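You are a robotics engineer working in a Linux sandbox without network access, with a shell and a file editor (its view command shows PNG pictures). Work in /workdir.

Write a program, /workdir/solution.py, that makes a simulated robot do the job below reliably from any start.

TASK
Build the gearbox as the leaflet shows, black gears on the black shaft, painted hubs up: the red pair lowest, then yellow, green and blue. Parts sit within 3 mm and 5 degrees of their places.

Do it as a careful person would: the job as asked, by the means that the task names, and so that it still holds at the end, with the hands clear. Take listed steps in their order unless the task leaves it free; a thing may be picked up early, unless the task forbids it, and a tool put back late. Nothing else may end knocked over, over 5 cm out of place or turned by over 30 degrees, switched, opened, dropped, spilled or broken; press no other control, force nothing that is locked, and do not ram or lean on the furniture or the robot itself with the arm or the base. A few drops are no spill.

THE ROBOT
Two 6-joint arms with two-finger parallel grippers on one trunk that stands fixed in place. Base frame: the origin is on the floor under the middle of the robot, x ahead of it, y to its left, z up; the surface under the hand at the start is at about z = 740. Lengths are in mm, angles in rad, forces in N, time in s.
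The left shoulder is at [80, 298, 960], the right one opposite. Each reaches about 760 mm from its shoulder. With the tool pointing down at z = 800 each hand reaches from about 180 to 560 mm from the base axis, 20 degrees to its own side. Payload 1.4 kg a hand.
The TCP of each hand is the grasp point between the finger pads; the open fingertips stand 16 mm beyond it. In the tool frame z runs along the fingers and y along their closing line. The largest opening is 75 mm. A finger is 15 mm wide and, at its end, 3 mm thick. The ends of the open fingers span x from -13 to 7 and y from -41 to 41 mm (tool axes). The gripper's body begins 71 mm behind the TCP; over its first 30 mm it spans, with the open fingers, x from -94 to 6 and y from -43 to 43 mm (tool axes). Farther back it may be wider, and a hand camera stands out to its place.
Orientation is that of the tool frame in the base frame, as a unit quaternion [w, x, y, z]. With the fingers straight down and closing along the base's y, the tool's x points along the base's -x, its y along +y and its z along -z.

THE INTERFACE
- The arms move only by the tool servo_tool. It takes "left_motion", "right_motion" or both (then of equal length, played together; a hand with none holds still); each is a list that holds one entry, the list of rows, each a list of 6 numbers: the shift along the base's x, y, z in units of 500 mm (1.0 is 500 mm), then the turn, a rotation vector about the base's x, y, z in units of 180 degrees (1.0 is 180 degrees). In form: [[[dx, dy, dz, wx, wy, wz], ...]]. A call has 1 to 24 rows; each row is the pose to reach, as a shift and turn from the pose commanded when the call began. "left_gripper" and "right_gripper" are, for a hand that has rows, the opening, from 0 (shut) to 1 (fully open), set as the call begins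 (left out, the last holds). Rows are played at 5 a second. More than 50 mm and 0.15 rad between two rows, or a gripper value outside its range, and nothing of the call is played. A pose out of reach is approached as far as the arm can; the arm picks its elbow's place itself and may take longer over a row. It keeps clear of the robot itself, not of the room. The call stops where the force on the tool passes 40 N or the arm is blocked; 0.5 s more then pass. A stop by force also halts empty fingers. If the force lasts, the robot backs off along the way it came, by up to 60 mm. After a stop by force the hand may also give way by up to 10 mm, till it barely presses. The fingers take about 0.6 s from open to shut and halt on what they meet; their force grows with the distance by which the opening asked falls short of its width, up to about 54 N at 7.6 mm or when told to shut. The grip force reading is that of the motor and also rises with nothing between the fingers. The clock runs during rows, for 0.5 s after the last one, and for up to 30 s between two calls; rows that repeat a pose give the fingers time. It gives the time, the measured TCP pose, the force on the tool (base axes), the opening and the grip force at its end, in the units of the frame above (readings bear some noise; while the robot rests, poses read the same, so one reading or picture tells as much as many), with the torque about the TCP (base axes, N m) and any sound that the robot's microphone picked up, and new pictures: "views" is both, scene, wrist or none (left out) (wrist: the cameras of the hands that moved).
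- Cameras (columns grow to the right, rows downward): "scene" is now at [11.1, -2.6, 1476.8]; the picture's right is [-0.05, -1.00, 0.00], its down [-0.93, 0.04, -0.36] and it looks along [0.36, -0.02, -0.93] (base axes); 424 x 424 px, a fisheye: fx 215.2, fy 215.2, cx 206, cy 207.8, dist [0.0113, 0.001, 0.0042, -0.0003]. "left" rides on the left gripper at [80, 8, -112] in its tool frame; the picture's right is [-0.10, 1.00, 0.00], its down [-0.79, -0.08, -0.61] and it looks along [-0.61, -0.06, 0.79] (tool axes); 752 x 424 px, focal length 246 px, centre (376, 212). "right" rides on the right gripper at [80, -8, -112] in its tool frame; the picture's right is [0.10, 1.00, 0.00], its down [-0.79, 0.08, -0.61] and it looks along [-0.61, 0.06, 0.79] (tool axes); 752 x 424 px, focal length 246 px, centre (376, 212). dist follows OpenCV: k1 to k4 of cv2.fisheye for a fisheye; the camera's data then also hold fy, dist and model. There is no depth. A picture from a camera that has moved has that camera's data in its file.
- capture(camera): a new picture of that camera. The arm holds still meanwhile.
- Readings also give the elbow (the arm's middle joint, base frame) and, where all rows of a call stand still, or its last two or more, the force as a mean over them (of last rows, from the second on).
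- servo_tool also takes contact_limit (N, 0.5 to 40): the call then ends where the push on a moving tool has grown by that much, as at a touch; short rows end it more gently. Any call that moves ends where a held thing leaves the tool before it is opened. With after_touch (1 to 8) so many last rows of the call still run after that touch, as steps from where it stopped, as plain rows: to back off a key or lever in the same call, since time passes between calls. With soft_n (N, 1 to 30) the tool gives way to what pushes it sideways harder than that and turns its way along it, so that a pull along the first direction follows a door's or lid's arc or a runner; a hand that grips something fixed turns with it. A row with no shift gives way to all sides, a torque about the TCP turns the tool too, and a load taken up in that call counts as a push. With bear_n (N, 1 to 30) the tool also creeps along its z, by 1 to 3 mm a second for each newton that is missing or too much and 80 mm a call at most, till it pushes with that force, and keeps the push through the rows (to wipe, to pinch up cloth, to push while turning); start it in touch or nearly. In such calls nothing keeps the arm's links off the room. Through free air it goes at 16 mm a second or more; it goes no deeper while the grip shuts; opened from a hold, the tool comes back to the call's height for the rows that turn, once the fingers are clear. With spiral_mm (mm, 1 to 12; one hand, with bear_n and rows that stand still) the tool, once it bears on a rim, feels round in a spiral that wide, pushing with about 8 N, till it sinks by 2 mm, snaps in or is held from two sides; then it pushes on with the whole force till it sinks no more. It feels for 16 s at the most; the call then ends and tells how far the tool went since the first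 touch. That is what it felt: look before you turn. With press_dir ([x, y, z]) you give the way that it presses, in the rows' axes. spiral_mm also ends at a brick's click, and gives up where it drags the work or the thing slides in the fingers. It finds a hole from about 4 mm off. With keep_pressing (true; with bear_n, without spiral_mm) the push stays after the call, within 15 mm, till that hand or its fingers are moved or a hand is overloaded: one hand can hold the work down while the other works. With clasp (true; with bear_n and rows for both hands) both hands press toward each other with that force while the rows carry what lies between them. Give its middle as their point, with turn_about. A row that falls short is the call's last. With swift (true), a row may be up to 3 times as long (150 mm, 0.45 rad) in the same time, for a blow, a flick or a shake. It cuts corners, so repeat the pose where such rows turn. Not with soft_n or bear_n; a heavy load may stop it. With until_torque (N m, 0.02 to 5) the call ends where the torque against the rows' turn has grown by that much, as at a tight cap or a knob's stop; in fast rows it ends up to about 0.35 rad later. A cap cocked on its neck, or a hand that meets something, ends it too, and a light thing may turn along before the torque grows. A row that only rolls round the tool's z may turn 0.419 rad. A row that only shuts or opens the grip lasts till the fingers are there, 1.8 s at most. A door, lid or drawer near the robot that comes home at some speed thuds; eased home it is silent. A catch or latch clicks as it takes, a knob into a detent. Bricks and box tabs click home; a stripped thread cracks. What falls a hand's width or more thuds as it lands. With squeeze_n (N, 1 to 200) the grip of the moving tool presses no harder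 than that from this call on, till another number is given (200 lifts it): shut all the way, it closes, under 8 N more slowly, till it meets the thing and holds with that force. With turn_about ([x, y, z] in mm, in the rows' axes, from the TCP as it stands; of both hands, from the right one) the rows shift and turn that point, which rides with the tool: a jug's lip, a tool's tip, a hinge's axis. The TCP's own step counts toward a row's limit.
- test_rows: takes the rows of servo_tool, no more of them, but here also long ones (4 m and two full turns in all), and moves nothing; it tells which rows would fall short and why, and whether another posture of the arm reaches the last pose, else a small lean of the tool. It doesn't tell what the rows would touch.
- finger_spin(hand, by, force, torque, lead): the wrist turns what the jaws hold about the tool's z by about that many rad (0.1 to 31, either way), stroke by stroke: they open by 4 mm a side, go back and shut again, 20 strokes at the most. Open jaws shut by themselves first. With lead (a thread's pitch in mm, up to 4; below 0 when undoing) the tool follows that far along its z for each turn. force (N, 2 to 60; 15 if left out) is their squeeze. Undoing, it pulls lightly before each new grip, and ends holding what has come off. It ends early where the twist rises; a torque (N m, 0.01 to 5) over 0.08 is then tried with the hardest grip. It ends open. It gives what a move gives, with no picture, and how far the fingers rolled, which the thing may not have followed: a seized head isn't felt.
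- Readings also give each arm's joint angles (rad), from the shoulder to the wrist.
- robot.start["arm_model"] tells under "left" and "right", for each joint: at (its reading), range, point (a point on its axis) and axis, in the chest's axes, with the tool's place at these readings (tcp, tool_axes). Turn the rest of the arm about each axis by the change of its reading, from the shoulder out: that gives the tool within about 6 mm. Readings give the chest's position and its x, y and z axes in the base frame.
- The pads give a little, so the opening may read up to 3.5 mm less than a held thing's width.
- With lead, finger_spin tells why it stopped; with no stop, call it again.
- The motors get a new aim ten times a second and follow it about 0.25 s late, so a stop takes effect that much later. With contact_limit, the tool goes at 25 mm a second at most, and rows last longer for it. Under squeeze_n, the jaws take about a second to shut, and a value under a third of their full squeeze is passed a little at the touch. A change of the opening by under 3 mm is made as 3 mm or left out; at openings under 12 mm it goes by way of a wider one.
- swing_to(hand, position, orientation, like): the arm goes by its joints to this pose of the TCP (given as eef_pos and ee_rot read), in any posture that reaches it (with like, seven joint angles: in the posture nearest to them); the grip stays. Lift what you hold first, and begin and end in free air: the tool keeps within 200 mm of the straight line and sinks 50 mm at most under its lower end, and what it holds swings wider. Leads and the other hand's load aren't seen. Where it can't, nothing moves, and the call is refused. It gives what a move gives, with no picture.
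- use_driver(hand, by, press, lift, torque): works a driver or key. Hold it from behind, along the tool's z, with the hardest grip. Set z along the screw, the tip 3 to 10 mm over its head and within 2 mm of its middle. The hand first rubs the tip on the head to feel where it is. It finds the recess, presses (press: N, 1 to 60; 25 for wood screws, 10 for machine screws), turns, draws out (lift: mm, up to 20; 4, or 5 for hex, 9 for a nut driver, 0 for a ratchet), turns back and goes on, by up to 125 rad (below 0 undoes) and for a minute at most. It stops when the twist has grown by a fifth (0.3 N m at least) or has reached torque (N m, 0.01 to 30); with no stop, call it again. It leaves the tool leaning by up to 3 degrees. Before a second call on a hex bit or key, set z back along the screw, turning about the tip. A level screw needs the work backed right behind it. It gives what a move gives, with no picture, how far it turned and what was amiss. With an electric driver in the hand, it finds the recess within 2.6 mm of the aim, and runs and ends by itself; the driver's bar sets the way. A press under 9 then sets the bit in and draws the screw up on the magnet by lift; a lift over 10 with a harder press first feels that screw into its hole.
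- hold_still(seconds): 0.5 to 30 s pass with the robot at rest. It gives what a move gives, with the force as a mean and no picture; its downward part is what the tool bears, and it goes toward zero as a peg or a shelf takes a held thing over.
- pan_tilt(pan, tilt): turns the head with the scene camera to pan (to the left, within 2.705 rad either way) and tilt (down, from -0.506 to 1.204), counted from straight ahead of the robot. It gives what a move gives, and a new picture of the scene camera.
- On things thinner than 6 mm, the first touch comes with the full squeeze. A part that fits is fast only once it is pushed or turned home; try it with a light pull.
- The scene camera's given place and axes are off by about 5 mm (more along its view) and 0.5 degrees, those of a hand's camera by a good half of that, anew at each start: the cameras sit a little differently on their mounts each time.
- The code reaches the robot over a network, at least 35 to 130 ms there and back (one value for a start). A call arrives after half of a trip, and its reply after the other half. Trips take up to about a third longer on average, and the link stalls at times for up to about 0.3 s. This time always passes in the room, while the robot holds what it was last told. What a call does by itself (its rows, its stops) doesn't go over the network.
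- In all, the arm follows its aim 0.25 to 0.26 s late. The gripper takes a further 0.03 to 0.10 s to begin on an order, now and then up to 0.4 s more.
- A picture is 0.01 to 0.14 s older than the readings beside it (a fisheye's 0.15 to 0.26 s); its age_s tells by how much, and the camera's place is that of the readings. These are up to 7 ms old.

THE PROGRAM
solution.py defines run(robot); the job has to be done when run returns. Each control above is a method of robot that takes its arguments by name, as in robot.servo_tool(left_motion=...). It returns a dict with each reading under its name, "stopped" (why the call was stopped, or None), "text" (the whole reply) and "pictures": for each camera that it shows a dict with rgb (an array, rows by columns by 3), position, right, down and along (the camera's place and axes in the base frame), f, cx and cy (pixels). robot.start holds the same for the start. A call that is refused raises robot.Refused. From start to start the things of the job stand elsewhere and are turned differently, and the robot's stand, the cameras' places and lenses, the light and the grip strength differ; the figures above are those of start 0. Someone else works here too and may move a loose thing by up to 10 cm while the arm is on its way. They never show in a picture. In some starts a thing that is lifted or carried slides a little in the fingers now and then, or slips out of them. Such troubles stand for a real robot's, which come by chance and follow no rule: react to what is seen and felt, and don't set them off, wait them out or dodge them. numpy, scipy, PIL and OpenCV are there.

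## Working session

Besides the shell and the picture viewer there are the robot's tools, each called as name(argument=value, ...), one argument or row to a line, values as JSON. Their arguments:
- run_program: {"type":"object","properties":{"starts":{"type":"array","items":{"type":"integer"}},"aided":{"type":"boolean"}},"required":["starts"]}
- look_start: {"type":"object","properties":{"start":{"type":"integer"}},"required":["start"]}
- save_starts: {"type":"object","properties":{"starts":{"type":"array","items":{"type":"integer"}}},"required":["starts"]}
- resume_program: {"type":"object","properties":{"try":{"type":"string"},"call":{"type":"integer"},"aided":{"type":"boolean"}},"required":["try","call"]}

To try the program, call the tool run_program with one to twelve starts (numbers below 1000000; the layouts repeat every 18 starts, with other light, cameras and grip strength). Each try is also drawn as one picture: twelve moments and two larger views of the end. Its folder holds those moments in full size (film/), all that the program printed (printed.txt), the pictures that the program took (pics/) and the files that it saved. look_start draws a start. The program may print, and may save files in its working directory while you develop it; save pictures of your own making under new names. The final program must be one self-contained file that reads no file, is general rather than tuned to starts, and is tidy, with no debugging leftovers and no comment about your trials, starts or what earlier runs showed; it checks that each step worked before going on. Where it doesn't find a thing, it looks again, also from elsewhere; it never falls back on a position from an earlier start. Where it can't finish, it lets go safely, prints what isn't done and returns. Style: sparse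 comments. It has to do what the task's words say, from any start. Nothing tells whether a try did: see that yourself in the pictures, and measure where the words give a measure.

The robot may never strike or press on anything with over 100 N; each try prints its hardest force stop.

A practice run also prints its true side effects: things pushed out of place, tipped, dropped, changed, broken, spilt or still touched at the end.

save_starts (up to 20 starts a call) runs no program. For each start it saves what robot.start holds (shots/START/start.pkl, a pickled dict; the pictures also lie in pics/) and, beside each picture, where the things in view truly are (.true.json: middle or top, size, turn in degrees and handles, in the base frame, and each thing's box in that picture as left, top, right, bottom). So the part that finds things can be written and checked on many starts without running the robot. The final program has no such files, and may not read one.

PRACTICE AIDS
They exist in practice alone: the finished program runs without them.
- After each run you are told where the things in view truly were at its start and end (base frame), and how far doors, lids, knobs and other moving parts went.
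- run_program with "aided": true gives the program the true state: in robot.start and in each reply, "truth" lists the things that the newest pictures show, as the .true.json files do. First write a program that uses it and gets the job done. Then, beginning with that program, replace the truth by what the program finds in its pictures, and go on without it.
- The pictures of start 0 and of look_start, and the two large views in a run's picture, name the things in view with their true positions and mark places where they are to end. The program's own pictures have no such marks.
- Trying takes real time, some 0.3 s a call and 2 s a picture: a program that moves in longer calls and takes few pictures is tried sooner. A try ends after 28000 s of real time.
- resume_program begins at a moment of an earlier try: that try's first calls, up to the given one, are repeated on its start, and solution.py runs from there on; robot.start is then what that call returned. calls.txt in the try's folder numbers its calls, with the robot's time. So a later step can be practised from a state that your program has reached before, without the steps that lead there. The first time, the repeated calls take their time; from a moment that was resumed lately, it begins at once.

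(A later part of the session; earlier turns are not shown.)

```bash
cd /workdir; sed -n 660,1080p solution.py
```

```text
class Round:
    """A kind of turned part: its sections (from, to, radius) along z, its surface, and where the fingers may take it."""
    spins = pose(np.zeros(3), about(UP, np.radians(np.arange(0, 360, 10))))

    def __init__(self, name, sections, stuff, grips, skin, rings=(), paint=None):
        self.name, self.sections, self.stuff, self.grips, self.rings, self.paint = name, sections, stuff, grips, rings, paint
        self.skin = np.concatenate(skin)
        self.height, self.radius = sections[-1][1], max(r for _, _, r in sections)
        self.middle = UP * self.height / 2
        low, high, _ = max(sections, key=lambda s: s[2])
        self.halo = patch(stuff, (self.radius + 4.5, 0.8 * low + 0.2 * high), (self.radius + 4.5, 0.2 * low + 0.8 * high))
        self.long, self.tall = self.height > 2 * self.radius, self.height > 50
        self.tilts = (0, 90) if self.long else (0, 35, 90, 145, 180) if paint else (0, 35, 90)

    def solids(self):
        return [(UP * low, UP, r, high - low) for low, high, r in self.sections]

    def marks(self, eye):
        return [circle(UP * z, r, tint, 36) for z, r, tint in self.rings if (eye[2] - z) * (z - self.middle[2]) > 0]

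    def rims(self, eye):
        """The edges that tell the part's height."""
        bodies = self.sections[:1] if self.paint else self.sections
        rims = [circle(UP * z, r - 0.6 * bool(self.paint), OUTLINE[self.stuff], int(4 * min(r, 12))) for *ends, r in bodies for z in ends]
        return np.concatenate(rims + self.marks(eye))

    def edges(self, eye):
        out = self.marks(eye)
        if self.paint is None:
            for low, high, r in self.sections:
                out += [circle(UP * z, r, ANY, int(8 + 1.5 * r)) for z in (low, high)]
                if high - low > 8:
                    out.append(flanks(np.zeros(3), UP, r, low + 2, high - 2, eye, OUTLINE[self.stuff], int((high - low) / 2)))
        return np.concatenate(out or [np.zeros((0, 4, 3))])

    def grasps(self):
        """Tool poses in the part's frame, the widths there, and their costs."""
        turns = tool_rot(0, np.radians(np.arange(-180, 180, 5)))
        tips = np.max([turns[:, 2] @ (PAD - [x, 0, FINGER[0, 0]]) for x in FINGER[0, 1:3]], 0)
        shallow = (tips + 1.5, PAD) if self.height < 4 else (self.grips[-1], TIP)
        rows = [(pose(np.outer(z, UP) - turns @ pad, turns), 2 * self.radius, 0.02 * abs(z - self.middle[2]) + cost)
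                for z, pad, cost in [*[(z, PAD, 0) for z in self.grips], (*shallow, 1.5)]]
        if self.height > 4 and not self.long:
            turns = about(UP, np.radians([-30, -15, 0, 15, 30]))[None] @ about(AHEAD, np.radians([[90], [-90]])) @ about(LEFT, np.pi / 2)
            turns = turns.reshape(-1, 3, 3)
            rows.append((pose(self.middle - turns @ (PAD + 2 * UP), turns), self.height, 0.5))
        return [np.concatenate(column) for column in zip(*[(t, np.full(len(t), w), np.full(len(t), c)) for t, w, c in rows])]


class Plate:
    """The end plate, with its bar along y and its arm along x."""
    name, stuff, paint, height, radius, long, tall, tilts = 'end plate', 'steel', 'brass', 14.0, 87.0, False, False, (0, 8)
    middle, spins = UP * 5, np.eye(4)[None]
    holes = [(0, PILLAR_Y), (0, -PILLAR_Y), (BOSS_X, 0)]
    skin = np.concatenate([patch('brass', (14, 14), (BORE, 14), 2, (0, y)) for y in (-SEAT_Y, SEAT_Y)]
                          + [patch('steel', (12, 10), (5, 10), 1, at) for at in [*holes, (0, 50), (0, -50), (26, 0)]])
    halo = np.array([[x, y, 6, np.sign(x), 0, 0, STUFFS.index('steel'), 1] for x in (-19, 19) for y in (-70, -50, 50, 70)])

    def solids(self):
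        discs = [(0, y, 13, 10) for y in np.r_[-74:-30:11, 41:75:11]] + [(x, 0, 12, 10) for x in (26, 38, 50)]
        discs += [(0, y, 20, 10) for y in (-21, -7, 7, 21)] + [(0, y, 14, 14) for y in (-21, 21)]
        return [(np.array([x, y, 0.0]), UP, r, h) for x, y, r, h in discs]

    def edges(self, eye):
        out = [circle([x, y, 10], 4.25, -LIGHT, 14) for x, y in self.holes] + [segment([-20, -19, 10], [-20, 19, 10], -AHEAD, ANY, 12)]
        for s in (1, -1):
            end = circle([0, s * PILLAR_Y, 10], 13, ANY, 28)
            out += [circle([0, s * SEAT_Y, 13.4], 14, YELLOW, 32), circle([0, s * SEAT_Y, 13.4], BORE, -YELLOW, 20),
                    end[s * end[:, 2, 1] > 0], segment([23, s * 12, 10], [49, s * 12, 10], s * LEFT, ANY, 9)]
            out += [segment([x, s * 40, 10], [x, s * 73, 10], np.sign(x) * AHEAD, ANY, 11) for x in (13, -13)]
        return np.concatenate(out)

    rims = edges

    def grasps(self):
        """Only across its arm: on its round sides the plate swivels, and held by an end it droops."""
        rows = [(pose([31, 0, z] - r @ PAD, r), 24, 0.1 * z) for yaw in (0, np.pi) for z in (4.5, 7.7)
                for r in tool_rot(yaw, np.radians(np.arange(-30, 60, 5)))]
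        return [np.array(column) for column in zip(*rows)]


def gear(stuff, paint, diameter):
    r, name = diameter / 2, f"{'black' if stuff == 'black' else 'silver'} gear with the {paint} hub"
    back = 'bare ' + stuff
    skin = [patch(back, (BORE + 0.5, 0), (HUB, 0), r / 4), patch(back, (HUB, 0), (r, 0)), patch(stuff, (r, 0), (r, 10)),
            patch(stuff, (r, 10), (HUB + 1, 10)), patch(paint, (HUB, 13), (BORE, 13), r / 4)]
    rings = [(13, HUB, PAINTS[paint]), (13, BORE, -PAINTS[paint]), (0, BORE, ANY)]
    return Round(name, [(0, 10, r), (10, 13, HUB)], stuff, (5.5, 7.7), skin, rings, paint)


def rod(name, stuff, sections, grips):
    skin = [patch(stuff, *band) for low, high, r in sections if high - low > 8
            for band in (((0, low), (r, low)), ((r, low), (r, high)), ((r, high), (0, high)))]
    return Round(name, sections, stuff, grips, skin)


def shaft(name, stuff, length):
    return rod(name, stuff, [(0, 3.5, 4), (3.5, length - 3.5, 7.5), (length - 3.5, length, 4)], (length - 22, length - 12))


BEARING = Round('ball bearing', [(0, 11, 17.5)], 'steel', (7.7, 9, 10.3),
                [patch('red', (10.4, 0), (14.6, 0), 2), patch('steel', (17.5, 0), (17.5, 11)), patch('red', (14.6, 11), (10.4, 11), 2)],
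                [(z, r, s * RED) for z in (0, 11) for r, s in ((14.6, 1), (10.4, -1))])
MAIN_SHAFT, OUTPUT_SHAFT = shaft('black shaft', 'black', 100), shaft('silver shaft', 'steel', 94)
BLACK_GEARS = [gear('black', paint, d) for paint, d in zip(PAINTS, (25, 31, 35, 40))]
SILVER_GEARS = [gear('steel', paint, d) for paint, d in zip(PAINTS, (58, 52, 47, 43))]
WASHER = Round('thrust washer', [(0, 2, 13)], 'brass', (2.5, 4.5), [patch('brass', (BORE, 0), (13, 0)), patch('brass', (13, 2), (BORE, 2))],
               [(z, r, s * BRASS) for z in (0, 2) for r, s in ((13, 1), (BORE, -1))])
DRUM = rod('shift drum', 'steel', [(0, 1, 3), (1, 20, 3.75), (20, 73.5, 13.75), (73.5, 87.5, 3.75), (87.5, 90, 1.75)], (50, 62))
DOWEL = rod('dowel pin', 'steel', [(0, 2, 2), (2, 20, 4), (20, 22, 2)], (16.5, 18))
PLATE = Plate()


class Part:
    """A part at a pose that is known within `vague` mm. It is `studied` once it has been found in views of its own."""

    def __init__(self, kind, at, vague=2.5):
        self.kind, self.at, self.vague = kind, at, vague
        self.fitted = self.studied = self.doubted = False

    @property
    def centre(self):
        return self.at[:3, 3] + self.at[:3, :3] @ self.kind.middle

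    @property
    def tilt(self):
        return np.degrees(np.arccos(np.clip(self.at[2, 2], -1, 1)))

    @property
    def level(self):
        return abs(self.at[2, 2]) > 0.999

    def solids(self, shrink=0.3):
        return [(self.at[:3, 3] + self.at[:3, :3] @ foot + shrink * self.at[:3, 2], self.at[:3, 2], r - shrink, h - 2 * shrink)
                for foot, _, r, h in self.kind.solids()]

    def outline(self):
        """Points all over the part, in its own frame."""
        return np.concatenate([circle(foot + z * UP, r, ANY, int(6 + r))[:, 0] for foot, _, r, h in self.kind.solids()
                               for z in np.linspace(0, h, int(h / 8) + 2)])

    def posts(self):
        """The part as upright posts (x, y, radius, top)."""
        if abs(self.at[2, 2]) > 0.995:
            return np.array([[*foot[:2], r, max(foot[2], foot[2] + h * axis[2])] for foot, axis, r, h in self.solids(0)])
        x = carry(self.at, self.outline())
        return np.c_[x[:, :2], np.full(len(x), 1.5), x[:, 2]]


def aligned(at, like):
    """The pose of a turned part, spun about its axis to come nearest to another pose."""
    r = at[:3, :3].T @ like[:3, :3]
    return at @ pose(np.zeros(3), about(UP, np.arctan2(r[1, 0] - r[0, 1], r[0, 0] + r[1, 1])))


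def moved_edges(e, m):
    out = e.copy()
    out[:, :3] = e[:, :3] @ m[:3, :3].T
    out[:, 0] += m[:3, 3]
    return out


def fit_part(part, views, spread, solids=(), reaches=(5, 3, 2, 1.5), held=False):
    """Refines a part's pose by its edges. spread is the prior covariance; returns the share of edges found."""
    start, middle = part.at, pose(part.kind.middle)
    models = [(view, part.kind.edges(carry(inverse(start), view.eye[None])[0])) for view in views]
    models = [(view, e) for view, e in models if len(e)]

    def usable(view, e):
        seen = view.inside(e[:, 0]) if held else view.shows(e[:, 0])
        return seen & ~hidden(e[:, 0], view.eye, [*part.solids(), *solids])

    def state(x):
        part.at = nudged(start @ middle, x) @ inverse(middle)
        placed = [(view, moved_edges(e, part.at)) for view, e in models]
        return [(view, e, lambda view=view, e=e: usable(view, e)) for view, e in placed]

    return fit_edges(state, np.zeros(6), np.linalg.inv(spread), reaches)[2] if models else 0.0


def facing_edges(part, view, model, solids=()):
    e = moved_edges(model(carry(inverse(part.at), view.eye[None])[0]), part.at)
    return e[view.inside(e[:, 0]) & ~hidden(e[:, 0], view.eye, [*part.solids(), *solids])]


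def clarity(part, views, solids):
    """How strongly, on average, the part's edges show."""
    found = [view.strength(e[view.shows(e[:, 0])]) for view in views for e in [facing_edges(part, view, part.kind.edges, solids)]]
    return np.concatenate(found).sum() / (sum(map(len, found)) + 3)


def hole_brightness(hole, views):
    """How bright a pillar's hole is beside its rim: an empty one is dark."""
    rings = [[np.median(view.sample(view.img, view.project(circle(hole, r, ANY, 12)[:, 0]))) for r in (1.5, 7.5)]
             for view in views if view.shows(hole[None])[0]]
    return np.mean([inner / (outer + 1) for inner, outer in rings] or [1])


def slide_scores(part, view, slides, down, solids):
    """How well the part's rims show with the part moved down by each of these lengths."""
    e = facing_edges(part, view, part.kind.rims)
    uv, _, n = view.normals(e)
    weight = np.sum((view.project(e[:, 0] - down) - uv) * n, 1) ** 2
    e = np.concatenate([moved_edges(e, pose(down * s)) for s in slides])
    return np.where(hidden(e[:, 0], view.eye, solids), 0.3, view.strength(e)).reshape(len(slides), -1) @ weight / (weight.sum() + 1e-6)


def doubt(mm, degrees):
    """A pose covariance from spreads along and about the board's axes."""
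    return np.diag(np.r_[np.broadcast_to(mm, 3), np.radians(np.broadcast_to(degrees, 3))] ** 2)


# ---- Finding parts ----

# Ranges of warmth, hue and log brightness, in a picture balanced on the wooden board.
COLOURS = [('steel', (-0.1, 0.41), (-0.08, 0.08), (-1.2, 9)), ('steel', (0.04, 0.24), (-0.155, 0), (-0.9, -0.25)),
           ('black', (-0.2, 0.38), (-0.1, 0.12), (-9, -0.5)), ('black', (-0.3, 0.66), (-0.14, 0.3), (-9, -1.15)),
           ('black', (-9, 9), (-9, 9), (-9, -1.65)),
           ('red', (0.1, 9), (0.14, 9), (-0.85, 9)), ('yellow', (0.3, 9), (-9, -0.05), (-0.2, 9)),
           ('yellow', (0.6, 9), (-9, -0.07), (-0.9, 9)),
           ('green', (-0.3, 0.25), (-9, -0.3), (-0.85, 9)), ('blue', (-9, -0.1), (0, 9), (-0.7, 9)),
           ('brass', (0.6, 9), (-0.18, -0.035), (-0.8, 0.5))]
ZONE = (-225.0, 185.0, 490.0)


def in_pieces(function, rows):
    """Applies a function to many rows with little memory."""
    return np.concatenate([function(rows[k:k + 300]) for k in range(0, len(rows), 300)])


def ground_level(x):
    level = np.full(x.shape[:-1], TABLE)
    for near, far, half, top in ((*BOARD, 0), BASE):
        level[(x[..., 0] > near) & (x[..., 0] < far) & (np.abs(x[..., 1]) < half)] = top
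    return level


def evidence(view):
    """For each pixel and stuff, from -1 to 1, how surely it shows that stuff."""
    if view.maps is None:
        board = np.stack(np.meshgrid(np.arange(-175, 146, 8.0), np.arange(-415, 416, 8.0), 0.0), -1).reshape(-1, 3)
        wood = view.sample(view.img, view.project(board[view.shows(board) & (ground_level(board) == 0)]))
        wood = wood[wood[:, 0] > 1.25 * wood[:, 2]]
        c = view.img / np.float32(np.median(wood, 0) / [1.2, 1, 0.68] if len(wood) > 20 else 130)
        light = c.mean(-1) + np.float32(0.04)
        traits = [c @ np.float32([0.9, 0, -0.9]) / light, c @ np.float32([0.66, -1.11, 0.45]) / light, np.log(light)]
        depth = dict.fromkeys(STUFFS, -9.0)
        for name, *ranges in COLOURS:
            inside = [np.minimum(t - low, high - t) / soft for t, (low, high), soft in zip(traits, ranges, (0.035, 0.025, 0.15))]
            depth[name] = np.maximum(depth[name], np.min(inside, 0))
        for name in PAINTS:
            depth[name] = cv2.dilate(np.float32(depth[name]), np.ones((3, 1)))
        # A gear's back has no paint near it; that of a black one may shine grey.
        unpainted = -np.max([depth[name] for name in PAINTS], 0)
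        depth['bare steel'] = np.minimum(depth['steel'], unpainted)
        depth['bare black'] = np.minimum(np.maximum(depth['black'], np.minimum(depth['steel'], 0.45)), unpainted)
        view.maps = np.stack([np.tanh(depth[name]) for name in STUFFS], -1).astype(np.float16)
    return view.maps


def solid_hull(foot, axis, radius, height):
    return np.concatenate([circle(foot + z * axis, radius, ANY, 12, axis)[:, 0] for z in (0, height)])


def part_hulls(part):
    return [solid_hull(*solid) for solid in part.solids(-2.5)]


def leaflet_hull(foot):
    return carry(foot, np.array([[x, y, z] for x, z in ((-3, 0), (150, 265), (190, 0)) for y in (-216, 216)], float))


def fixture_hulls():
    corners = np.array([[BASE[0], -BASE[2], 0], [BASE[0], BASE[2], 0], [BASE[1], BASE[2], 0], [BASE[1], -BASE[2], 0]])
    sides = [np.r_[solid_hull(a, UP, 2, BASE[3]), solid_hull(b, UP, 2, BASE[3])] for a, b in zip(corners, np.roll(corners, 1, 0))]
    return [housing_hull(), *sides, *[solid_hull(*solid) for solid in fixture_solids() if solid[3] > 15]]


def resting(kind, x):
    """Poses of a part lowered onto the ground, from rows of x, y, heading and tilt."""
    turn = about(UP, x[:, 2]) @ about(LEFT, x[:, 3])
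    m = pose(x[:, :2] @ np.eye(3)[:2] - turn @ kind.middle, turn)
    points = carry(m, np.r_[kind.skin[:, :3], Part(kind, None).outline()])
    m[:, 2, 3] += (ground_level(points) - points[..., 2]).max(1)
    return m


def tipped(kind, x):
    """Rows of x, y, heading and tilt, with the flat discs among them tipped over any edge that they overhang."""
    x, lean = x.copy(), np.radians(np.arange(70, 3, -1.0))
    flat = np.abs(np.sin(x[:, 3])) < 1e-6
    for near, far, half, step in ((*BOARD, -TABLE), BASE):
        out = x[:, :2] - np.clip(x[:, :2], [near, -half], [far, half])
        beyond = np.linalg.norm(out, axis=1)
        overhang = (step / np.sin(lean) - kind.radius) * np.cos(lean) + 5 * np.sin(lean)
        tilt = np.interp(beyond, overhang, lean)
        rows = flat & (beyond > 0) & (beyond < kind.radius * np.cos(tilt) + 1)
        x[rows, 2], x[rows, 3] = np.arctan2(out[rows, 1], out[rows, 0]), x[rows, 3] + tilt[rows]
    return x


class Finder:
    """Scores poses of parts by the colours in some views; pixels of things already known do not count."""

    def __init__(self, views, hulls, solids=()):
        self.views, self.open, self.solids = views, [view.blind == 0 for view in views], list(solids)
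        self.random = np.random.default_rng(0)
        for view, free in zip(views, self.open):
            table = np.array([[x, y, TABLE] for x in np.linspace(-222, 400, 30) for y in np.linspace(-560, 560, 50)])
            free &= view.outline([table[(table - view.eye) @ view.axes[:, 2] > 20]]) > 0
        self.explain(hulls)

    def explain(self, hulls):
        for view, free in zip(self.views, self.open):
            free &= view.outline(hulls, 1) == 0

    def probe(self, k, x, stuff):
        """The evidence at points x in the k-th view, and how much a square millimetre counts there."""
        view = self.views[k]
        u, v = np.moveaxis(np.rint(view.project(x)).astype(int), -1, 0)
        rows, columns = self.open[k].shape
        inside = (u >= 0) & (u < columns) & (v >= 0) & (v < rows)
        low = x[..., 2] < 0
        inside[low] &= ground_level(x[low] + (view.eye - x[low]) * x[low, 2:] / (x[low, 2:] - view.eye[2])) < 0
        u, v = u * inside, v * inside
        nearness = np.minimum(260 ** 2 / np.sum((x - view.eye) ** 2, -1), 1.3)
        return evidence(view)[v, u, stuff], nearness * (inside & self.open[k][v, u])

    def top_view(self, x, stuff):
        found, weight = np.array([self.probe(k, x, STUFFS.index(stuff)) for k in range(len(self.views))]).swapaxes(0, 1)
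        return np.sum((found + 1) * weight, 0) / (2 * weight.sum(0) + 0.5)

    def leaflet(self):
        """The pose of the foot of the leaflet, which leans back behind the board."""
        paper = self.top_view(np.stack(np.meshgrid(np.arange(100, 340, 2.0), np.arange(-500, 500, 2.0), TABLE, indexing='ij'), -1)[:, :, 0], 'steel')
        along = np.linspace(-205, 205, 24)
        marks = np.array([[x, y, 0, sign] for x, sign in ((3, 1), (-3, -1), (-8, -0.5)) for y in along]
                         + [[x, s * y, 0, sign] for s in (1, -1) for y, sign in ((206, 1), (216, -1)) for x in (3, 7)])
        x, y, turn = np.meshgrid(np.arange(165, 270, 2.0), np.arange(-200, 200, 4.0), np.radians(np.arange(-18, 19)))
        feet = pose(np.c_[x.ravel(), y.ravel(), np.full(x.size, TABLE)], about(UP, turn.ravel()))

        def match(feet):
            cells = np.clip(np.rint((carry(feet, marks[:, :3])[..., :2] - [100, -500]) / 2).astype(int), 0, np.array(paper.shape) - 1)
            return paper[cells[..., 0], cells[..., 1]] @ marks[:, 3]

        return feet[np.argmax(in_pieces(match, feet))]

    def score(self, kind, poses):
        """How well parts at these poses match, from -1 to 1, and how many full views' worth of them is seen."""
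        samples, n = np.r_[kind.skin, kind.halo], len(kind.skin)
        x, normals = carry(poses, samples[:, :3]), samples[:, 3:6] @ np.swapaxes(poses[:, :3, :3], 1, 2)
        total, seen = np.zeros((2, len(poses)))
        for k, view in enumerate(self.views):
            rows = view.inside(poses[:, :3, 3], -40)
            if rows.any():
                found, weight = self.probe(k, x[rows], samples[:, 6].astype(int))
                facing = np.sum(unit(view.eye - x[rows]) * normals[rows], -1)
                body = weight[:, :n] * np.maximum(facing[:, :n], 0) * kind.skin[:, 7] / (0.25 * kind.skin[:, 7].sum())
                beside = weight[:, n:] * np.maximum(0.5 - np.abs(facing[:, n:]), 0)
                spill = np.sum(np.maximum(found[:, n:], 0) * beside, 1) / (beside.sum(1) + 0.1)
                total[rows] += np.sum(found[:, :n] * body, 1) - 0.7 * spill * body.sum(1)
                seen[rows] += body.sum(1)
        return total / (seen + 0.15 + 0.05 * len(self.views)), seen

    def taken(self, x):
        """Which places lie within a thing already known."""
        discs = np.array([[*(foot + axis * h / 2)[:2], r] for foot, axis, r, h in self.solids]).reshape(-1, 3)
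        return np.any(np.linalg.norm(x[:, None, :2] - discs[:, :2], axis=-1) < discs[:, 2] + 3, 1)

    def seeds(self, kind, allowed):
        """The places where the kind's stuffs show most."""
        cell = 2.5
        grid = np.stack(np.meshgrid(np.arange(ZONE[0], ZONE[1], cell), np.arange(-ZONE[2], ZONE[2], cell), [0.0], indexing='ij'), -1)[:, :, 0]
        grid[..., 2], ok, out = ground_level(grid), allowed(grid), []
        body = [(kind.stuff, z) for z in ((kind.radius, 0.7 * kind.height) if kind.long else (min(kind.height, 8),))]
        for stuff, z in body + [(STUFFS[int(s)], 11) for s in np.unique(kind.skin[:, 6]) if STUFFS[int(s)] not in (kind.stuff, 'bare steel')]:
            heat = np.zeros(ok.shape)
            heat[ok] = self.top_view(grid[ok] + UP * z, stuff)
            heat = cv2.GaussianBlur(heat, (0, 0), min(0.5 * kind.radius, 7) / cell)
            peaks = np.argwhere((heat == cv2.dilate(heat, np.ones((9, 9)))) & (heat > 0.06))
            out += [grid[i, j, :2] for i, j in sorted(peaks, key=lambda p: -heat[tuple(p)])[:5]]
        return np.array(out).reshape(-1, 2)

    def polish(self, kind, at, vague=2.5):
        """Fits a pose to the edges. Returns a merit from colours and edges, the share of edges found, and the pose."""
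        part = Part(kind, at)
        views = sorted([view for view in self.views if view.shows(part.centre[None])[0] or len(self.views) < 3],
                       key=lambda view: np.linalg.norm(view.eye - part.centre))[:4]
        spread = doubt([vague, vague, 0.5], [0.3, 0.3, vague]) if part.level else doubt([vague, vague, 0.7], [2, 2, 4])
        share = fit_part(part, views, spread, self.solids, (7, 5, 3, 2, 1.5) if vague > 1 else (3, 2, 1.5))
        if share < 0.4:
            part.at = at
        quality = self.score(kind, part.at[None])[0][0]
        credit = 0.4 if kind.paint and part.tilt > 90 else 0.8
        return quality + credit * max(share - 0.4, 0), share, part.at if kind is PLATE else aligned(part.at, at)

    def drum_ends(self, at):
        """This pose of the drum or the reverse, whichever fits better: its ends differ only in the length of their pins."""
        pivot = DRUM.middle[2] if abs(at[2, 2]) > 0.99 else np.mean(DRUM.sections[2][:2])
        fits = [self.polish(DRUM, m, 1.5)[1:] for m in (at, at @ pose(2 * pivot * UP, about(AHEAD, np.pi)))]
        return max(fits, key=lambda fit: fit[0] + clarity(Part(DRUM, fit[1]), self.views, self.solids))[1]

    def search(self, kind, allowed, hint=()):
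        """The best resting pose of a part of this kind, and its merit."""
        seeds = np.r_[self.seeds(kind, allowed), np.reshape(hint, (-1, 2))]
        if not len(seeds):
            return -1.0, None
        count, reach = 50 if kind.radius < 40 else 400, 0.15 * max(kind.height, 2 * kind.radius)

        def poses(x):
            return resting(kind, x if kind.long or kind is PLATE else tipped(kind, x))

        def slanting(x):
            return np.abs(np.sin(2 * x[:, 3])) > 1e-6

        def rarity(x):
            return 0.1 * slanting(x) + 0.15 * (kind is DOWEL) * (x[:, 4] > 1) + 2 * (self.taken(x) | ~allowed(x))

        x = np.array([[*seed, 0, tilt, tilt] for seed in seeds for tilt in np.radians(kind.tilts)])
        for keep, scale in zip((4, 3, 2, 2, 1, 1, 1, 1), (1, 0.7, 0.5, 0.35, 0.25, 0.15, 0.1, 0.06)):
            spread = [reach, reach, 4 if scale == 1 else 0.7, 0, 0] + np.outer(slanting(x), [0, 0, 0, 0.3, 0])
```

```bash
cd /workdir; sed -n 1080,1440p solution.py
```

```text
            spread = [reach, reach, 4 if scale == 1 else 0.7, 0, 0] + np.outer(slanting(x), [0, 0, 0, 0.3, 0])
            steps = self.random.normal(size=(len(x), count // 2 if len(x) > 20 else count, 5)) * scale * spread[:, None]
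            steps[:, 0] = 0
            tries = (x[:, None] + steps).reshape(-1, 5)
            merits = in_pieces(lambda x: self.score(kind, poses(x))[0] - rarity(x), tries).reshape(len(x), -1)
            x, merit = tries.reshape(steps.shape)[np.arange(len(x)), merits.argmax(1)], merits.max(1)
            order = np.argsort(-merit)
            order = order[merit[order] > merit.max() - 0.35 - scale]
            x = np.concatenate([x[order][x[order, 4] == tilt][:keep] for tilt in np.unique(x[:, 4])])
        found = [self.polish(kind, at) for at in poses(x)]
        merit, upright = np.array([f[0] for f in found]) - rarity(x), np.array([f[2][2, 2] for f in found])
        best = np.argmax(merit - 0.05 * (upright < 0.5) - 0.15 * (upright < -0.5) * (kind.paint is not None))
        return merit[best], found[best][2]

    def in_holder(self, kind, home, least):
        """The part, if it shows in its holder: seated, or askew as after a fall."""
        sides = about(UP, np.radians(np.arange(0, 360, 15)))
        askew = np.concatenate([pose(off * sides[:, 0], rotvec(lean * np.cross(UP, sides[:, 0]))) for off, lean in ((3, 0), (5, 0.7))])
        askew = home @ pose(kind.middle) @ askew @ pose(-kind.middle)
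        seated = self.polish(kind, home, 0.4)[0]
        merit, _, at = self.polish(kind, askew[self.score(kind, askew)[0].argmax()])
        if merit > max(seated, least) + 0.25:
            return [Part(kind, at)]
        return [Part(kind, home, 0.4)] if seated > least else []

    def find(self, kinds, allowed, least):
        """A part for each of these kinds that shows well enough, the surest first."""
        def candidate(kind):
            merit, at = self.search(kind, allowed)
            return merit, at, kind, None if at is None else self.score(kind, at[None])[0][0]

        out, best = [], [candidate(kind) for kind in kinds]
        while best:
            best.sort(key=lambda b: b[0] + 0.1 * np.log(b[2].skin[:, 7].sum()))
            merit, at, kind, quality = best.pop()
            if merit > least and abs(self.score(kind, at[None])[0][0] - quality) > 0.05:
                best.append(candidate(kind))
            elif merit > least:
                out.append(Part(kind, at))
                out[-1].doubted = merit < 0.4 or out[-1].tilt > 2
                self.explain(part_hulls(out[-1]))
                self.solids += out[-1].solids()
        return out


# ---- Choosing grasps ----

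SAFE_HEIGHT = 128.0


def box_points(low, high, step):
    """Points on the faces of a box."""
    grid = np.stack(np.meshgrid(*[np.linspace(a, b, int((b - a) / step) + 2) for a, b in zip(low, high)]), -1).reshape(-1, 3)
    return grid[np.any((grid == low) | (grid == high), 1)]


def hand_points(opening):
    """Points on the hand in the tool frame."""
    finger = []
    for z in (15.5, 13, 9, 4, -1, -6, -12, -19, -27, -36, -46, -55):
        back, front, thick = (np.interp(-z, -FINGER[:, 0], FINGER[:, k]) for k in (1, 2, 3))
        finger += [[x, opening / 2 + y, z] for x in np.linspace(back, front, int((front - back) / 11) + 2) for y in (0, thick)]
    motor = [[-44 + 30 * np.cos(t), 30 * np.sin(t), z] for t in np.arange(10) * np.pi / 5 for z in (-115, -135, -155, -180, -205)]
    stalk = [[x, y, -115 - 0.15 * x] for x in range(-10, 70, 14) for y in (-12, 12)]
    return np.concatenate([finger, np.multiply(finger, [1, -1, 1]), box_points([-94, -48, -100], [10, 48, -57], 16),
                           motor, stalk, box_points([72, -24, -138], [100, 24, -106], 14)])


def fixture_posts():
    rim = np.array([[x, s * y] for s in (1, -1) for x, y in RIM[::s]])
    wall = np.concatenate([np.linspace(a, b, int(np.linalg.norm(b - a) / 6) + 1, endpoint=False) for a, b in zip(rim, rim[1:])])
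    return np.array([[*foot[:2], r + 0.4, h + 0.4] for foot, _, r, h in fixture_solids()]
                    + [[0, s * SEAT_Y, 23.4, SEAT_TOP] for s in (1, -1)] + [[x, y, 3, RIM_TOP] for x, y in wall]
                    + [[x, y, 4, 6] for x in range(-82, -35, 11) for y in RAILS_Y])


def gap(side, above):
    return np.where((side > 0) & (above > 0), np.hypot(side, above), np.maximum(side, above))


def ground_gap(x, leaflet):
    """Distance of points from the table, the board, the housing's base and the leaflet."""
    out = x[..., 2] - TABLE
    for near, far, half, top in ((*BOARD, 0), BASE):
        side = np.maximum(np.maximum(near - x[..., 0], x[..., 0] - far), np.abs(x[..., 1]) - half)
        out = np.minimum(out, gap(side, x[..., 2] - top))
    x = carry(inverse(leaflet).astype(x.dtype), x)
    return np.minimum(out, gap(np.abs(x[..., 1]) - 220, 0.5 * x[..., 2] - 0.87 * x[..., 0] - 4))


def crowding(hands, opening, posts, leaflet):
    """A cost for each hand pose: zero with room all round, infinite where the hand would touch."""
    points = hand_points(opening)
    lever = np.linalg.norm(points * [1, 0, 1] - PAD, axis=1)
    x = carry(hands, points).astype(np.float32)
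    ratio = (ground_gap(x, leaflet) / (1 + 0.08 * lever)).min(1)
    low, high = x.min((0, 1)) - 25, x.max((0, 1)) + 25
    posts = posts[np.all((posts[:, :2] + posts[:, 2:3] > low[:2]) & (posts[:, :2] - posts[:, 2:3] < high[:2]), 1)].astype(np.float32)
    for i in np.flatnonzero(ratio > 0.3):
        near = x[i, :, 2] < posts[:, 3].max(initial=-99) + 20
        if near.any():
            p = x[i, near, None]
            side = np.hypot(p[..., 0] - posts[:, 0], p[..., 1] - posts[:, 1]) - posts[:, 2]
            need = (1 + 0.08 * lever[near])[:, None]
            ratio[i] = min(ratio[i], (gap(side / (need + 3), (p[..., 2] - posts[:, 3]) / need)).min())
    return np.where(ratio > 0.3, 12 * np.maximum(1 - ratio, 0) ** 2, np.inf)


def strain(arm, hands):
    """A cost for each hand pose: small in easy postures, infinite out of reach."""
    q, room = arm.joints(hands), arm.room(hands)
    awkward = 0.25 * (q[..., 4] - np.pi / 2) ** 2 + 0.08 * q[..., 5] ** 2 + 0.6 * (1 + hands[..., 2, 2])
    return np.where(room > 0, awkward + 150 * np.maximum(0.16 - room, 0) ** 2, np.inf)


def open_to(width):
    return np.minimum(width + 13, 75.0)


def best_hands(arm, places, extra, tools, openings, around, rise=25):
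    """For each grasp the cheapest hand pose, and its cost, with the part at one of these places (each with an extra cost)."""
    hands = places[None] @ tools[:, None]
    cost = np.where((hands[..., 2, 2] < -0.4) & (np.abs(hands[..., 2, 1]) < 0.7), extra + 2 * hands[..., 2, 1] ** 2, np.inf)
    for height in (0, rise):
        ok = np.isfinite(cost)
        if ok.any():
            cost[ok] += strain(arm, shifted(hands[ok], UP * height)) / 2
    best, chosen, grasp = np.full(len(tools), np.inf), hands[:, 0].copy(), np.arange(len(tools))
    for k in np.argsort(cost, 1).T:
        todo = cost[grasp, k] < best - 0.03
        for opening in np.unique(openings[todo]):
            g = np.flatnonzero(todo & (openings == opening))
            total = cost[g, k[g]] + crowding(hands[g, k[g]], opening, *around)
            g, total = g[total < best[g]], total[total < best[g]]
            best[g], chosen[g] = total, hands[g, k[g]]
    return best, chosen


def free_spots(board, posts, discs):
    """Free places on the board for a footprint of discs (x, y, radius): between the arms and ahead of each."""
    grid = np.stack(np.meshgrid(np.arange(BOARD[0], BOARD[1], 6), np.arange(-BOARD[2], BOARD[2], 6)), -1).reshape(-1, 2)
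    x = grid[:, None] + discs[:, :2]
    inside = (np.minimum(x - [BOARD[0], -BOARD[2]], [BOARD[1], BOARD[2]] - x).min(-1) - discs[:, 2]).min(1) > 11
    grid, x = grid[inside], x[inside]
    room = np.linalg.norm(x - np.clip(x, [BASE[0], -BASE[2]], [BASE[1], BASE[2]]), axis=-1)
    for post in posts:
        room = np.minimum(room, np.hypot(x[..., 0] - post[0], x[..., 1] - post[1]) - post[2])
    room = (room - discs[:, 2]).min(1)
    tight = 8 * np.maximum(40 - room, 0) + 1e4 * (room < 8)
    ideals = carry(inverse(board), np.array([[400.0, y, 0] for y in (0, 260, -260)]))
    return [grid[np.argmin(np.linalg.norm(grid - ideal[:2], axis=1) + tight)] for ideal in ideals]


def stations(kind, board, posts, level_only):
    """Ways to set a part down for a new grasp: its poses at rest, and slanting ones from which it falls that way."""
    turns, out = np.radians(np.arange(0, 360, 15.0)), []
    if kind is PLATE:
        for turn in about(UP, turns[::2]):
            discs = np.array([[*(turn @ foot)[:2], r] for foot, _, r, _ in kind.solids()[::2]])
            out += [(pose([[*spot, 0]], turn),) * 2 for spot in free_spots(board, posts, discs)[:2]]
        return out
    for spot in free_spots(board, posts, np.array([[0, 0, max(kind.radius, kind.height / 2)]])):
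        def poses(headings, tilts):
            return resting(kind, np.array([[*spot, h + half, np.radians(-t if half else t)] for h in headings for t in tilts for half in (0, np.pi)]))

        out.append((poses(turns[:12], [0]), poses(turns, [1] if kind.long else [10, 20, 30])))
        if not level_only:
            out += [(poses([h], [90]), poses([h], [78, 102])) for h in turns[::3]]
    return out


def falls(places):
    """The cost of letting a part go at a slant."""
    return 2 * np.abs(np.sin(2 * np.arccos(np.clip(places[:, 2, 2], -1, 1))))


class Move:
    """An arm takes a part at the pose start with this grasp and brings it to end: its own place, or one on the way that it rests at."""

    def __init__(self, arm, tool, width, start, end, rest):
        self.arm, self.tool, self.width, self.start, self.end, self.rest = arm, tool, width, start, end, rest


def plan_move(arms, part, step, around, shake):
    """The first move of the cheapest way to the part's place, or None. shake(n) varies the costs of the grasps."""
    kind = part.kind
    tools, widths, own = kind.grasps()
    own = own + shake(len(tools))

    def table(places, extra=0.0, wanted=None, openings=open_to(widths), rise=25):
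        cost, hands = np.full((len(arms), len(tools)), np.inf), np.zeros((len(arms), len(tools), 4, 4))
        for k, arm in enumerate(arms):
            g = np.arange(len(tools)) if wanted is None else np.flatnonzero(wanted[k])
            if len(g):
                cost[k, g], hands[k, g] = best_hands(arm, places, extra, tools[g], openings[g], around, rise)
        return cost, hands

    def into_place(wanted):
        cost, hands = table(*step.places(), wanted, widths + 6, step.depth + 10)
        return cost + 2 * own, hands

    def set_down(rest, slanting):
        take, hands = table(rest)
        drop, others = table(slanting, falls(slanting), ~np.isfinite(take))
        return take, np.minimum(take, drop) + own + 2.5, np.where(np.isfinite(take)[..., None, None], hands, others)

    pick, grips = table(part.at @ kind.spins)
    ways = [(*into_place(np.isfinite(pick) & (kind.long or part.tilt < 8)), None)]
    if (pick + ways[0][0]).min() > 4.5:
        options = stations(kind, arms[0].board, around[0], part.tilt < 60)
        takes, puts, ends = zip(*[set_down(*option) for option in options])
        ready = [take if kind.long or rest[0, 2, 2] > 0.9 else take + np.inf for take, (rest, _) in zip(takes, options)]
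        to_go = np.min(ready + into_place(np.isfinite(ready).any(0))[0], (1, 2))
        for _ in range(2):
            to_go = np.minimum(to_go, np.min(takes + np.min(puts + to_go[:, None, None], 0), (1, 2)))
        ways += [(put + more, hands, rest[0]) for put, more, hands, (rest, _) in zip(puts, to_go, ends, options)]
    cost, hands, rest = min(ways, key=lambda way: (pick + way[0]).min())
    k, g = np.unravel_index((pick + cost).argmin(), cost.shape)
    if np.isfinite((pick + cost)[k, g]):
        return Move(arms[k], tools[g], widths[g], grips[k, g] @ inverse(tools[g]), hands[k, g] @ inverse(tools[g]), rest)
    return None


# ---- The job ----

SHAFT_FOOT, BEARING_FOOT, DRUM_FOOT, DOWEL_FOOT = 14.0, 24.0, 14.3, 81.0
BEARING_TOP = BEARING_FOOT + BEARING.height
# Parts that come in holders; each is taken to be there only if it shows there.
HOLDERS = [(MAIN_SHAFT, pose([HOLDER_X, HOLDER_Y, 0])), (OUTPUT_SHAFT, pose([HOLDER_X, -HOLDER_Y, 0])), (WASHER, pose([HOLDER_X, PEG_Y, 8])),
           (WASHER, pose([HOLDER_X, -PEG_Y, 8])), (PLATE, pose([-60, 330, 9], about(UP, np.pi / 2)))]
PARKED = np.array([-0.55, 0.1, 1.75, 1.35, 1.57, 0.0])
# The direction, in the tool frame, of the strip that a hand's camera sees below the fingers.
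SIGHT = unit([-0.28, 0, 0.96])
LOOKOUTS = [(-140, 120, -0.3), (-140, 350, 0.3), (80, 360, -0.3), (80, 150, 0.35)]


class Step:
    """One part's place: where its foot ends, at what height it engages, and how far it may slide down by itself."""

    def __init__(self, kind, x, y, z, entry, slide=0.0, onto=None):
        self.kind, self.at, self.depth, self.slide, self.onto = kind, pose([x, y, z]), entry - z, slide, onto
        self.part = None

    def places(self):
        """The poses at which the part may be let go, and their costs."""
        lifts = np.array([h for h in (0, 2, 4, 7, 12, 20, 30, 42) if h <= self.slide], float)
        return shifted(self.at @ self.kind.spins, lifts[:, None, None] * UP).reshape(-1, 4, 4), np.repeat(0.03 * lifts, len(self.kind.spins))


def leaflet_steps():
    steps = [Step(BEARING, 0, s * SEAT_Y, BEARING_FOOT, SEAT_TOP, 2.5) for s in (1, -1)]
    shafts = [Step(kind, 0, s * SEAT_Y, SHAFT_FOOT, BEARING_TOP) for kind, s in ((MAIN_SHAFT, 1), (OUTPUT_SHAFT, -1))]
    steps += shafts
    for level, pair in enumerate([*zip(BLACK_GEARS, SILVER_GEARS), (WASHER, WASHER)]):
        z = BEARING_TOP + 13 * level
        for kind, shaft_step in zip(pair, shafts):
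            top = SHAFT_FOOT + shaft_step.kind.height
            steps.append(Step(kind, *shaft_step.at[:2, 3], z, top, max(top - z - 16, 6), shaft_step))
    steps.append(Step(DRUM, BOSS_X, 0, DRUM_FOOT, BOSS_TOP))
    steps += [Step(DOWEL, 0, s * PILLAR_Y, DOWEL_FOOT, PILLAR_TOP, 2) for s in (1, -1)]
    return steps + [Step(PLATE, 0, 0, PILLAR_TOP, SHAFT_FOOT + MAIN_SHAFT.height)]


class Failed(Exception):
    """A move did not work; the job looks again and retries."""


def must(stopped):
    if stopped:
        raise Failed(stopped.split(';')[0])


class Cell:
    """The arms, what is known to lie around them, and safe ways to move and look."""

    def __init__(self, robot):
        self.robot = robot
        self.arms = [Arm(robot, name, robot.start) for name in SIDE]
        self.parts, self.leaflet = [], pose([165, -55, TABLE])
        self.held, self.holder, self.in_hand = None, None, np.eye(4)

    def solids(self, but=None):
        return fixture_solids() + [s for part in self.parts if part is not but for s in part.solids()]

    def around(self, but):
        return np.concatenate([fixture_posts(), *[part.posts() for part in self.parts if part is not but]]), self.leaflet

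    def finder(self, views, but=None):
        hulls = [hull for part in self.parts if part is not but for hull in part_hulls(part)]
        return Finder(views, [*fixture_hulls(), leaflet_hull(self.leaflet), *hulls], self.solids(but))

    def look(self, arm):
        if arm.name not in arm.reply.get('pictures', {}):
            arm.grip(None, 1, views='wrist')
        if self.held:
            self.held.at = self.holder.hand() @ self.in_hand
        view = arm.make_view(arm.reply['pictures'][arm.name], self.solids())
        return view

    def carried_points(self, arm):
        points = hand_points(arm.width)
        return np.r_[points, carry(self.in_hand, self.held.outline())] if self.held and arm is self.holder else points

    def slack(self):
        """The further room to leave under a held part that can slide far down in the fingers."""
        return 12 if self.held and self.held.kind.tall else 0

    def aloft(self, arm, hand):
        """The pose above this one at which the hand and its load clear everything."""
        low = carry(hand, self.carried_points(arm))[:, 2].min()
        return arm.within_reach(shifted(hand, UP * max(SAFE_HEIGHT + self.slack() - low, 0)))

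    def rise(self, arm):
        above = self.aloft(arm, arm.hand())
        if above[2, 3] > arm.hand()[2, 3] + 4:
            must(arm.line(above, rest=0))

    def sweep(self, arm, q, **options):
        path, points = np.linspace(arm.q, q, 25)[1:], self.carried_points(arm)
        for _ in range(40):
            x = carry(arm.hand(path), points)
            low = (x[..., 2].min(1) < SAFE_HEIGHT + self.slack() - 6) | (ground_gap(x, self.leaflet).min(1) < 20)
            if not low[:-1].any():
                break
            path[:-1, 1] -= 0.01 * low[:-1]
        must(arm.follow(path, step=36, **options))

    def park(self, arm):
        if np.abs(arm.q - PARKED).max() > 0.1:
            self.rise(arm)
            self.sweep(arm, PARKED, rest=0)

    def swing(self, arm, hand, **options):
        """Rises clear of everything and goes by the joints to a pose that is clear too."""
        self.park(self.arms[arm is self.arms[0]])
        self.rise(arm)
        arm.anchor()
        self.sweep(arm, arm.joints(hand), **options)

    def travel(self, arm, hand, **options):
        above = self.aloft(arm, hand)
        if above[2, 3] < hand[2, 3] + 4:
            self.swing(arm, above, **options)
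        else:
            self.swing(arm, above, rest=0)
            must(arm.line(arm.within_reach(hand), **options))

    def view_pose(self, arm, point, turn, distance):
        """A hand pose, clear of everything, from which the camera sees this point."""
        to = carry(arm.board, np.array([point], float))[0] - [60, 300 * arm.side, 0]
        turns = inverse(arm.board)[:3, :3] @ tool_rot(np.arctan2(to[1], to[0]) + turn, np.radians(np.arange(-10, 60, 5)))
        hands = pose(point - turns @ (distance * SIGHT + arm.mount[:3, 3]), turns)
        return self.aloft(arm, hands[np.argmax(np.minimum(arm.room(hands), 0.13))])

    def look_at(self, arm, point, turn):
        self.swing(arm, self.view_pose(arm, point, turn, 280), views='wrist', opening=FULL_OPENING)
        return self.look(arm)

    def look_around(self, point):
        arm = self.arms[int(carry(self.arms[0].board, point[None])[0, 1] < 0)]
        return [self.look_at(arm, point + LEFT * arm.side * y, -0.003 * arm.side * y) for y in (-90, 10, 110)]
```

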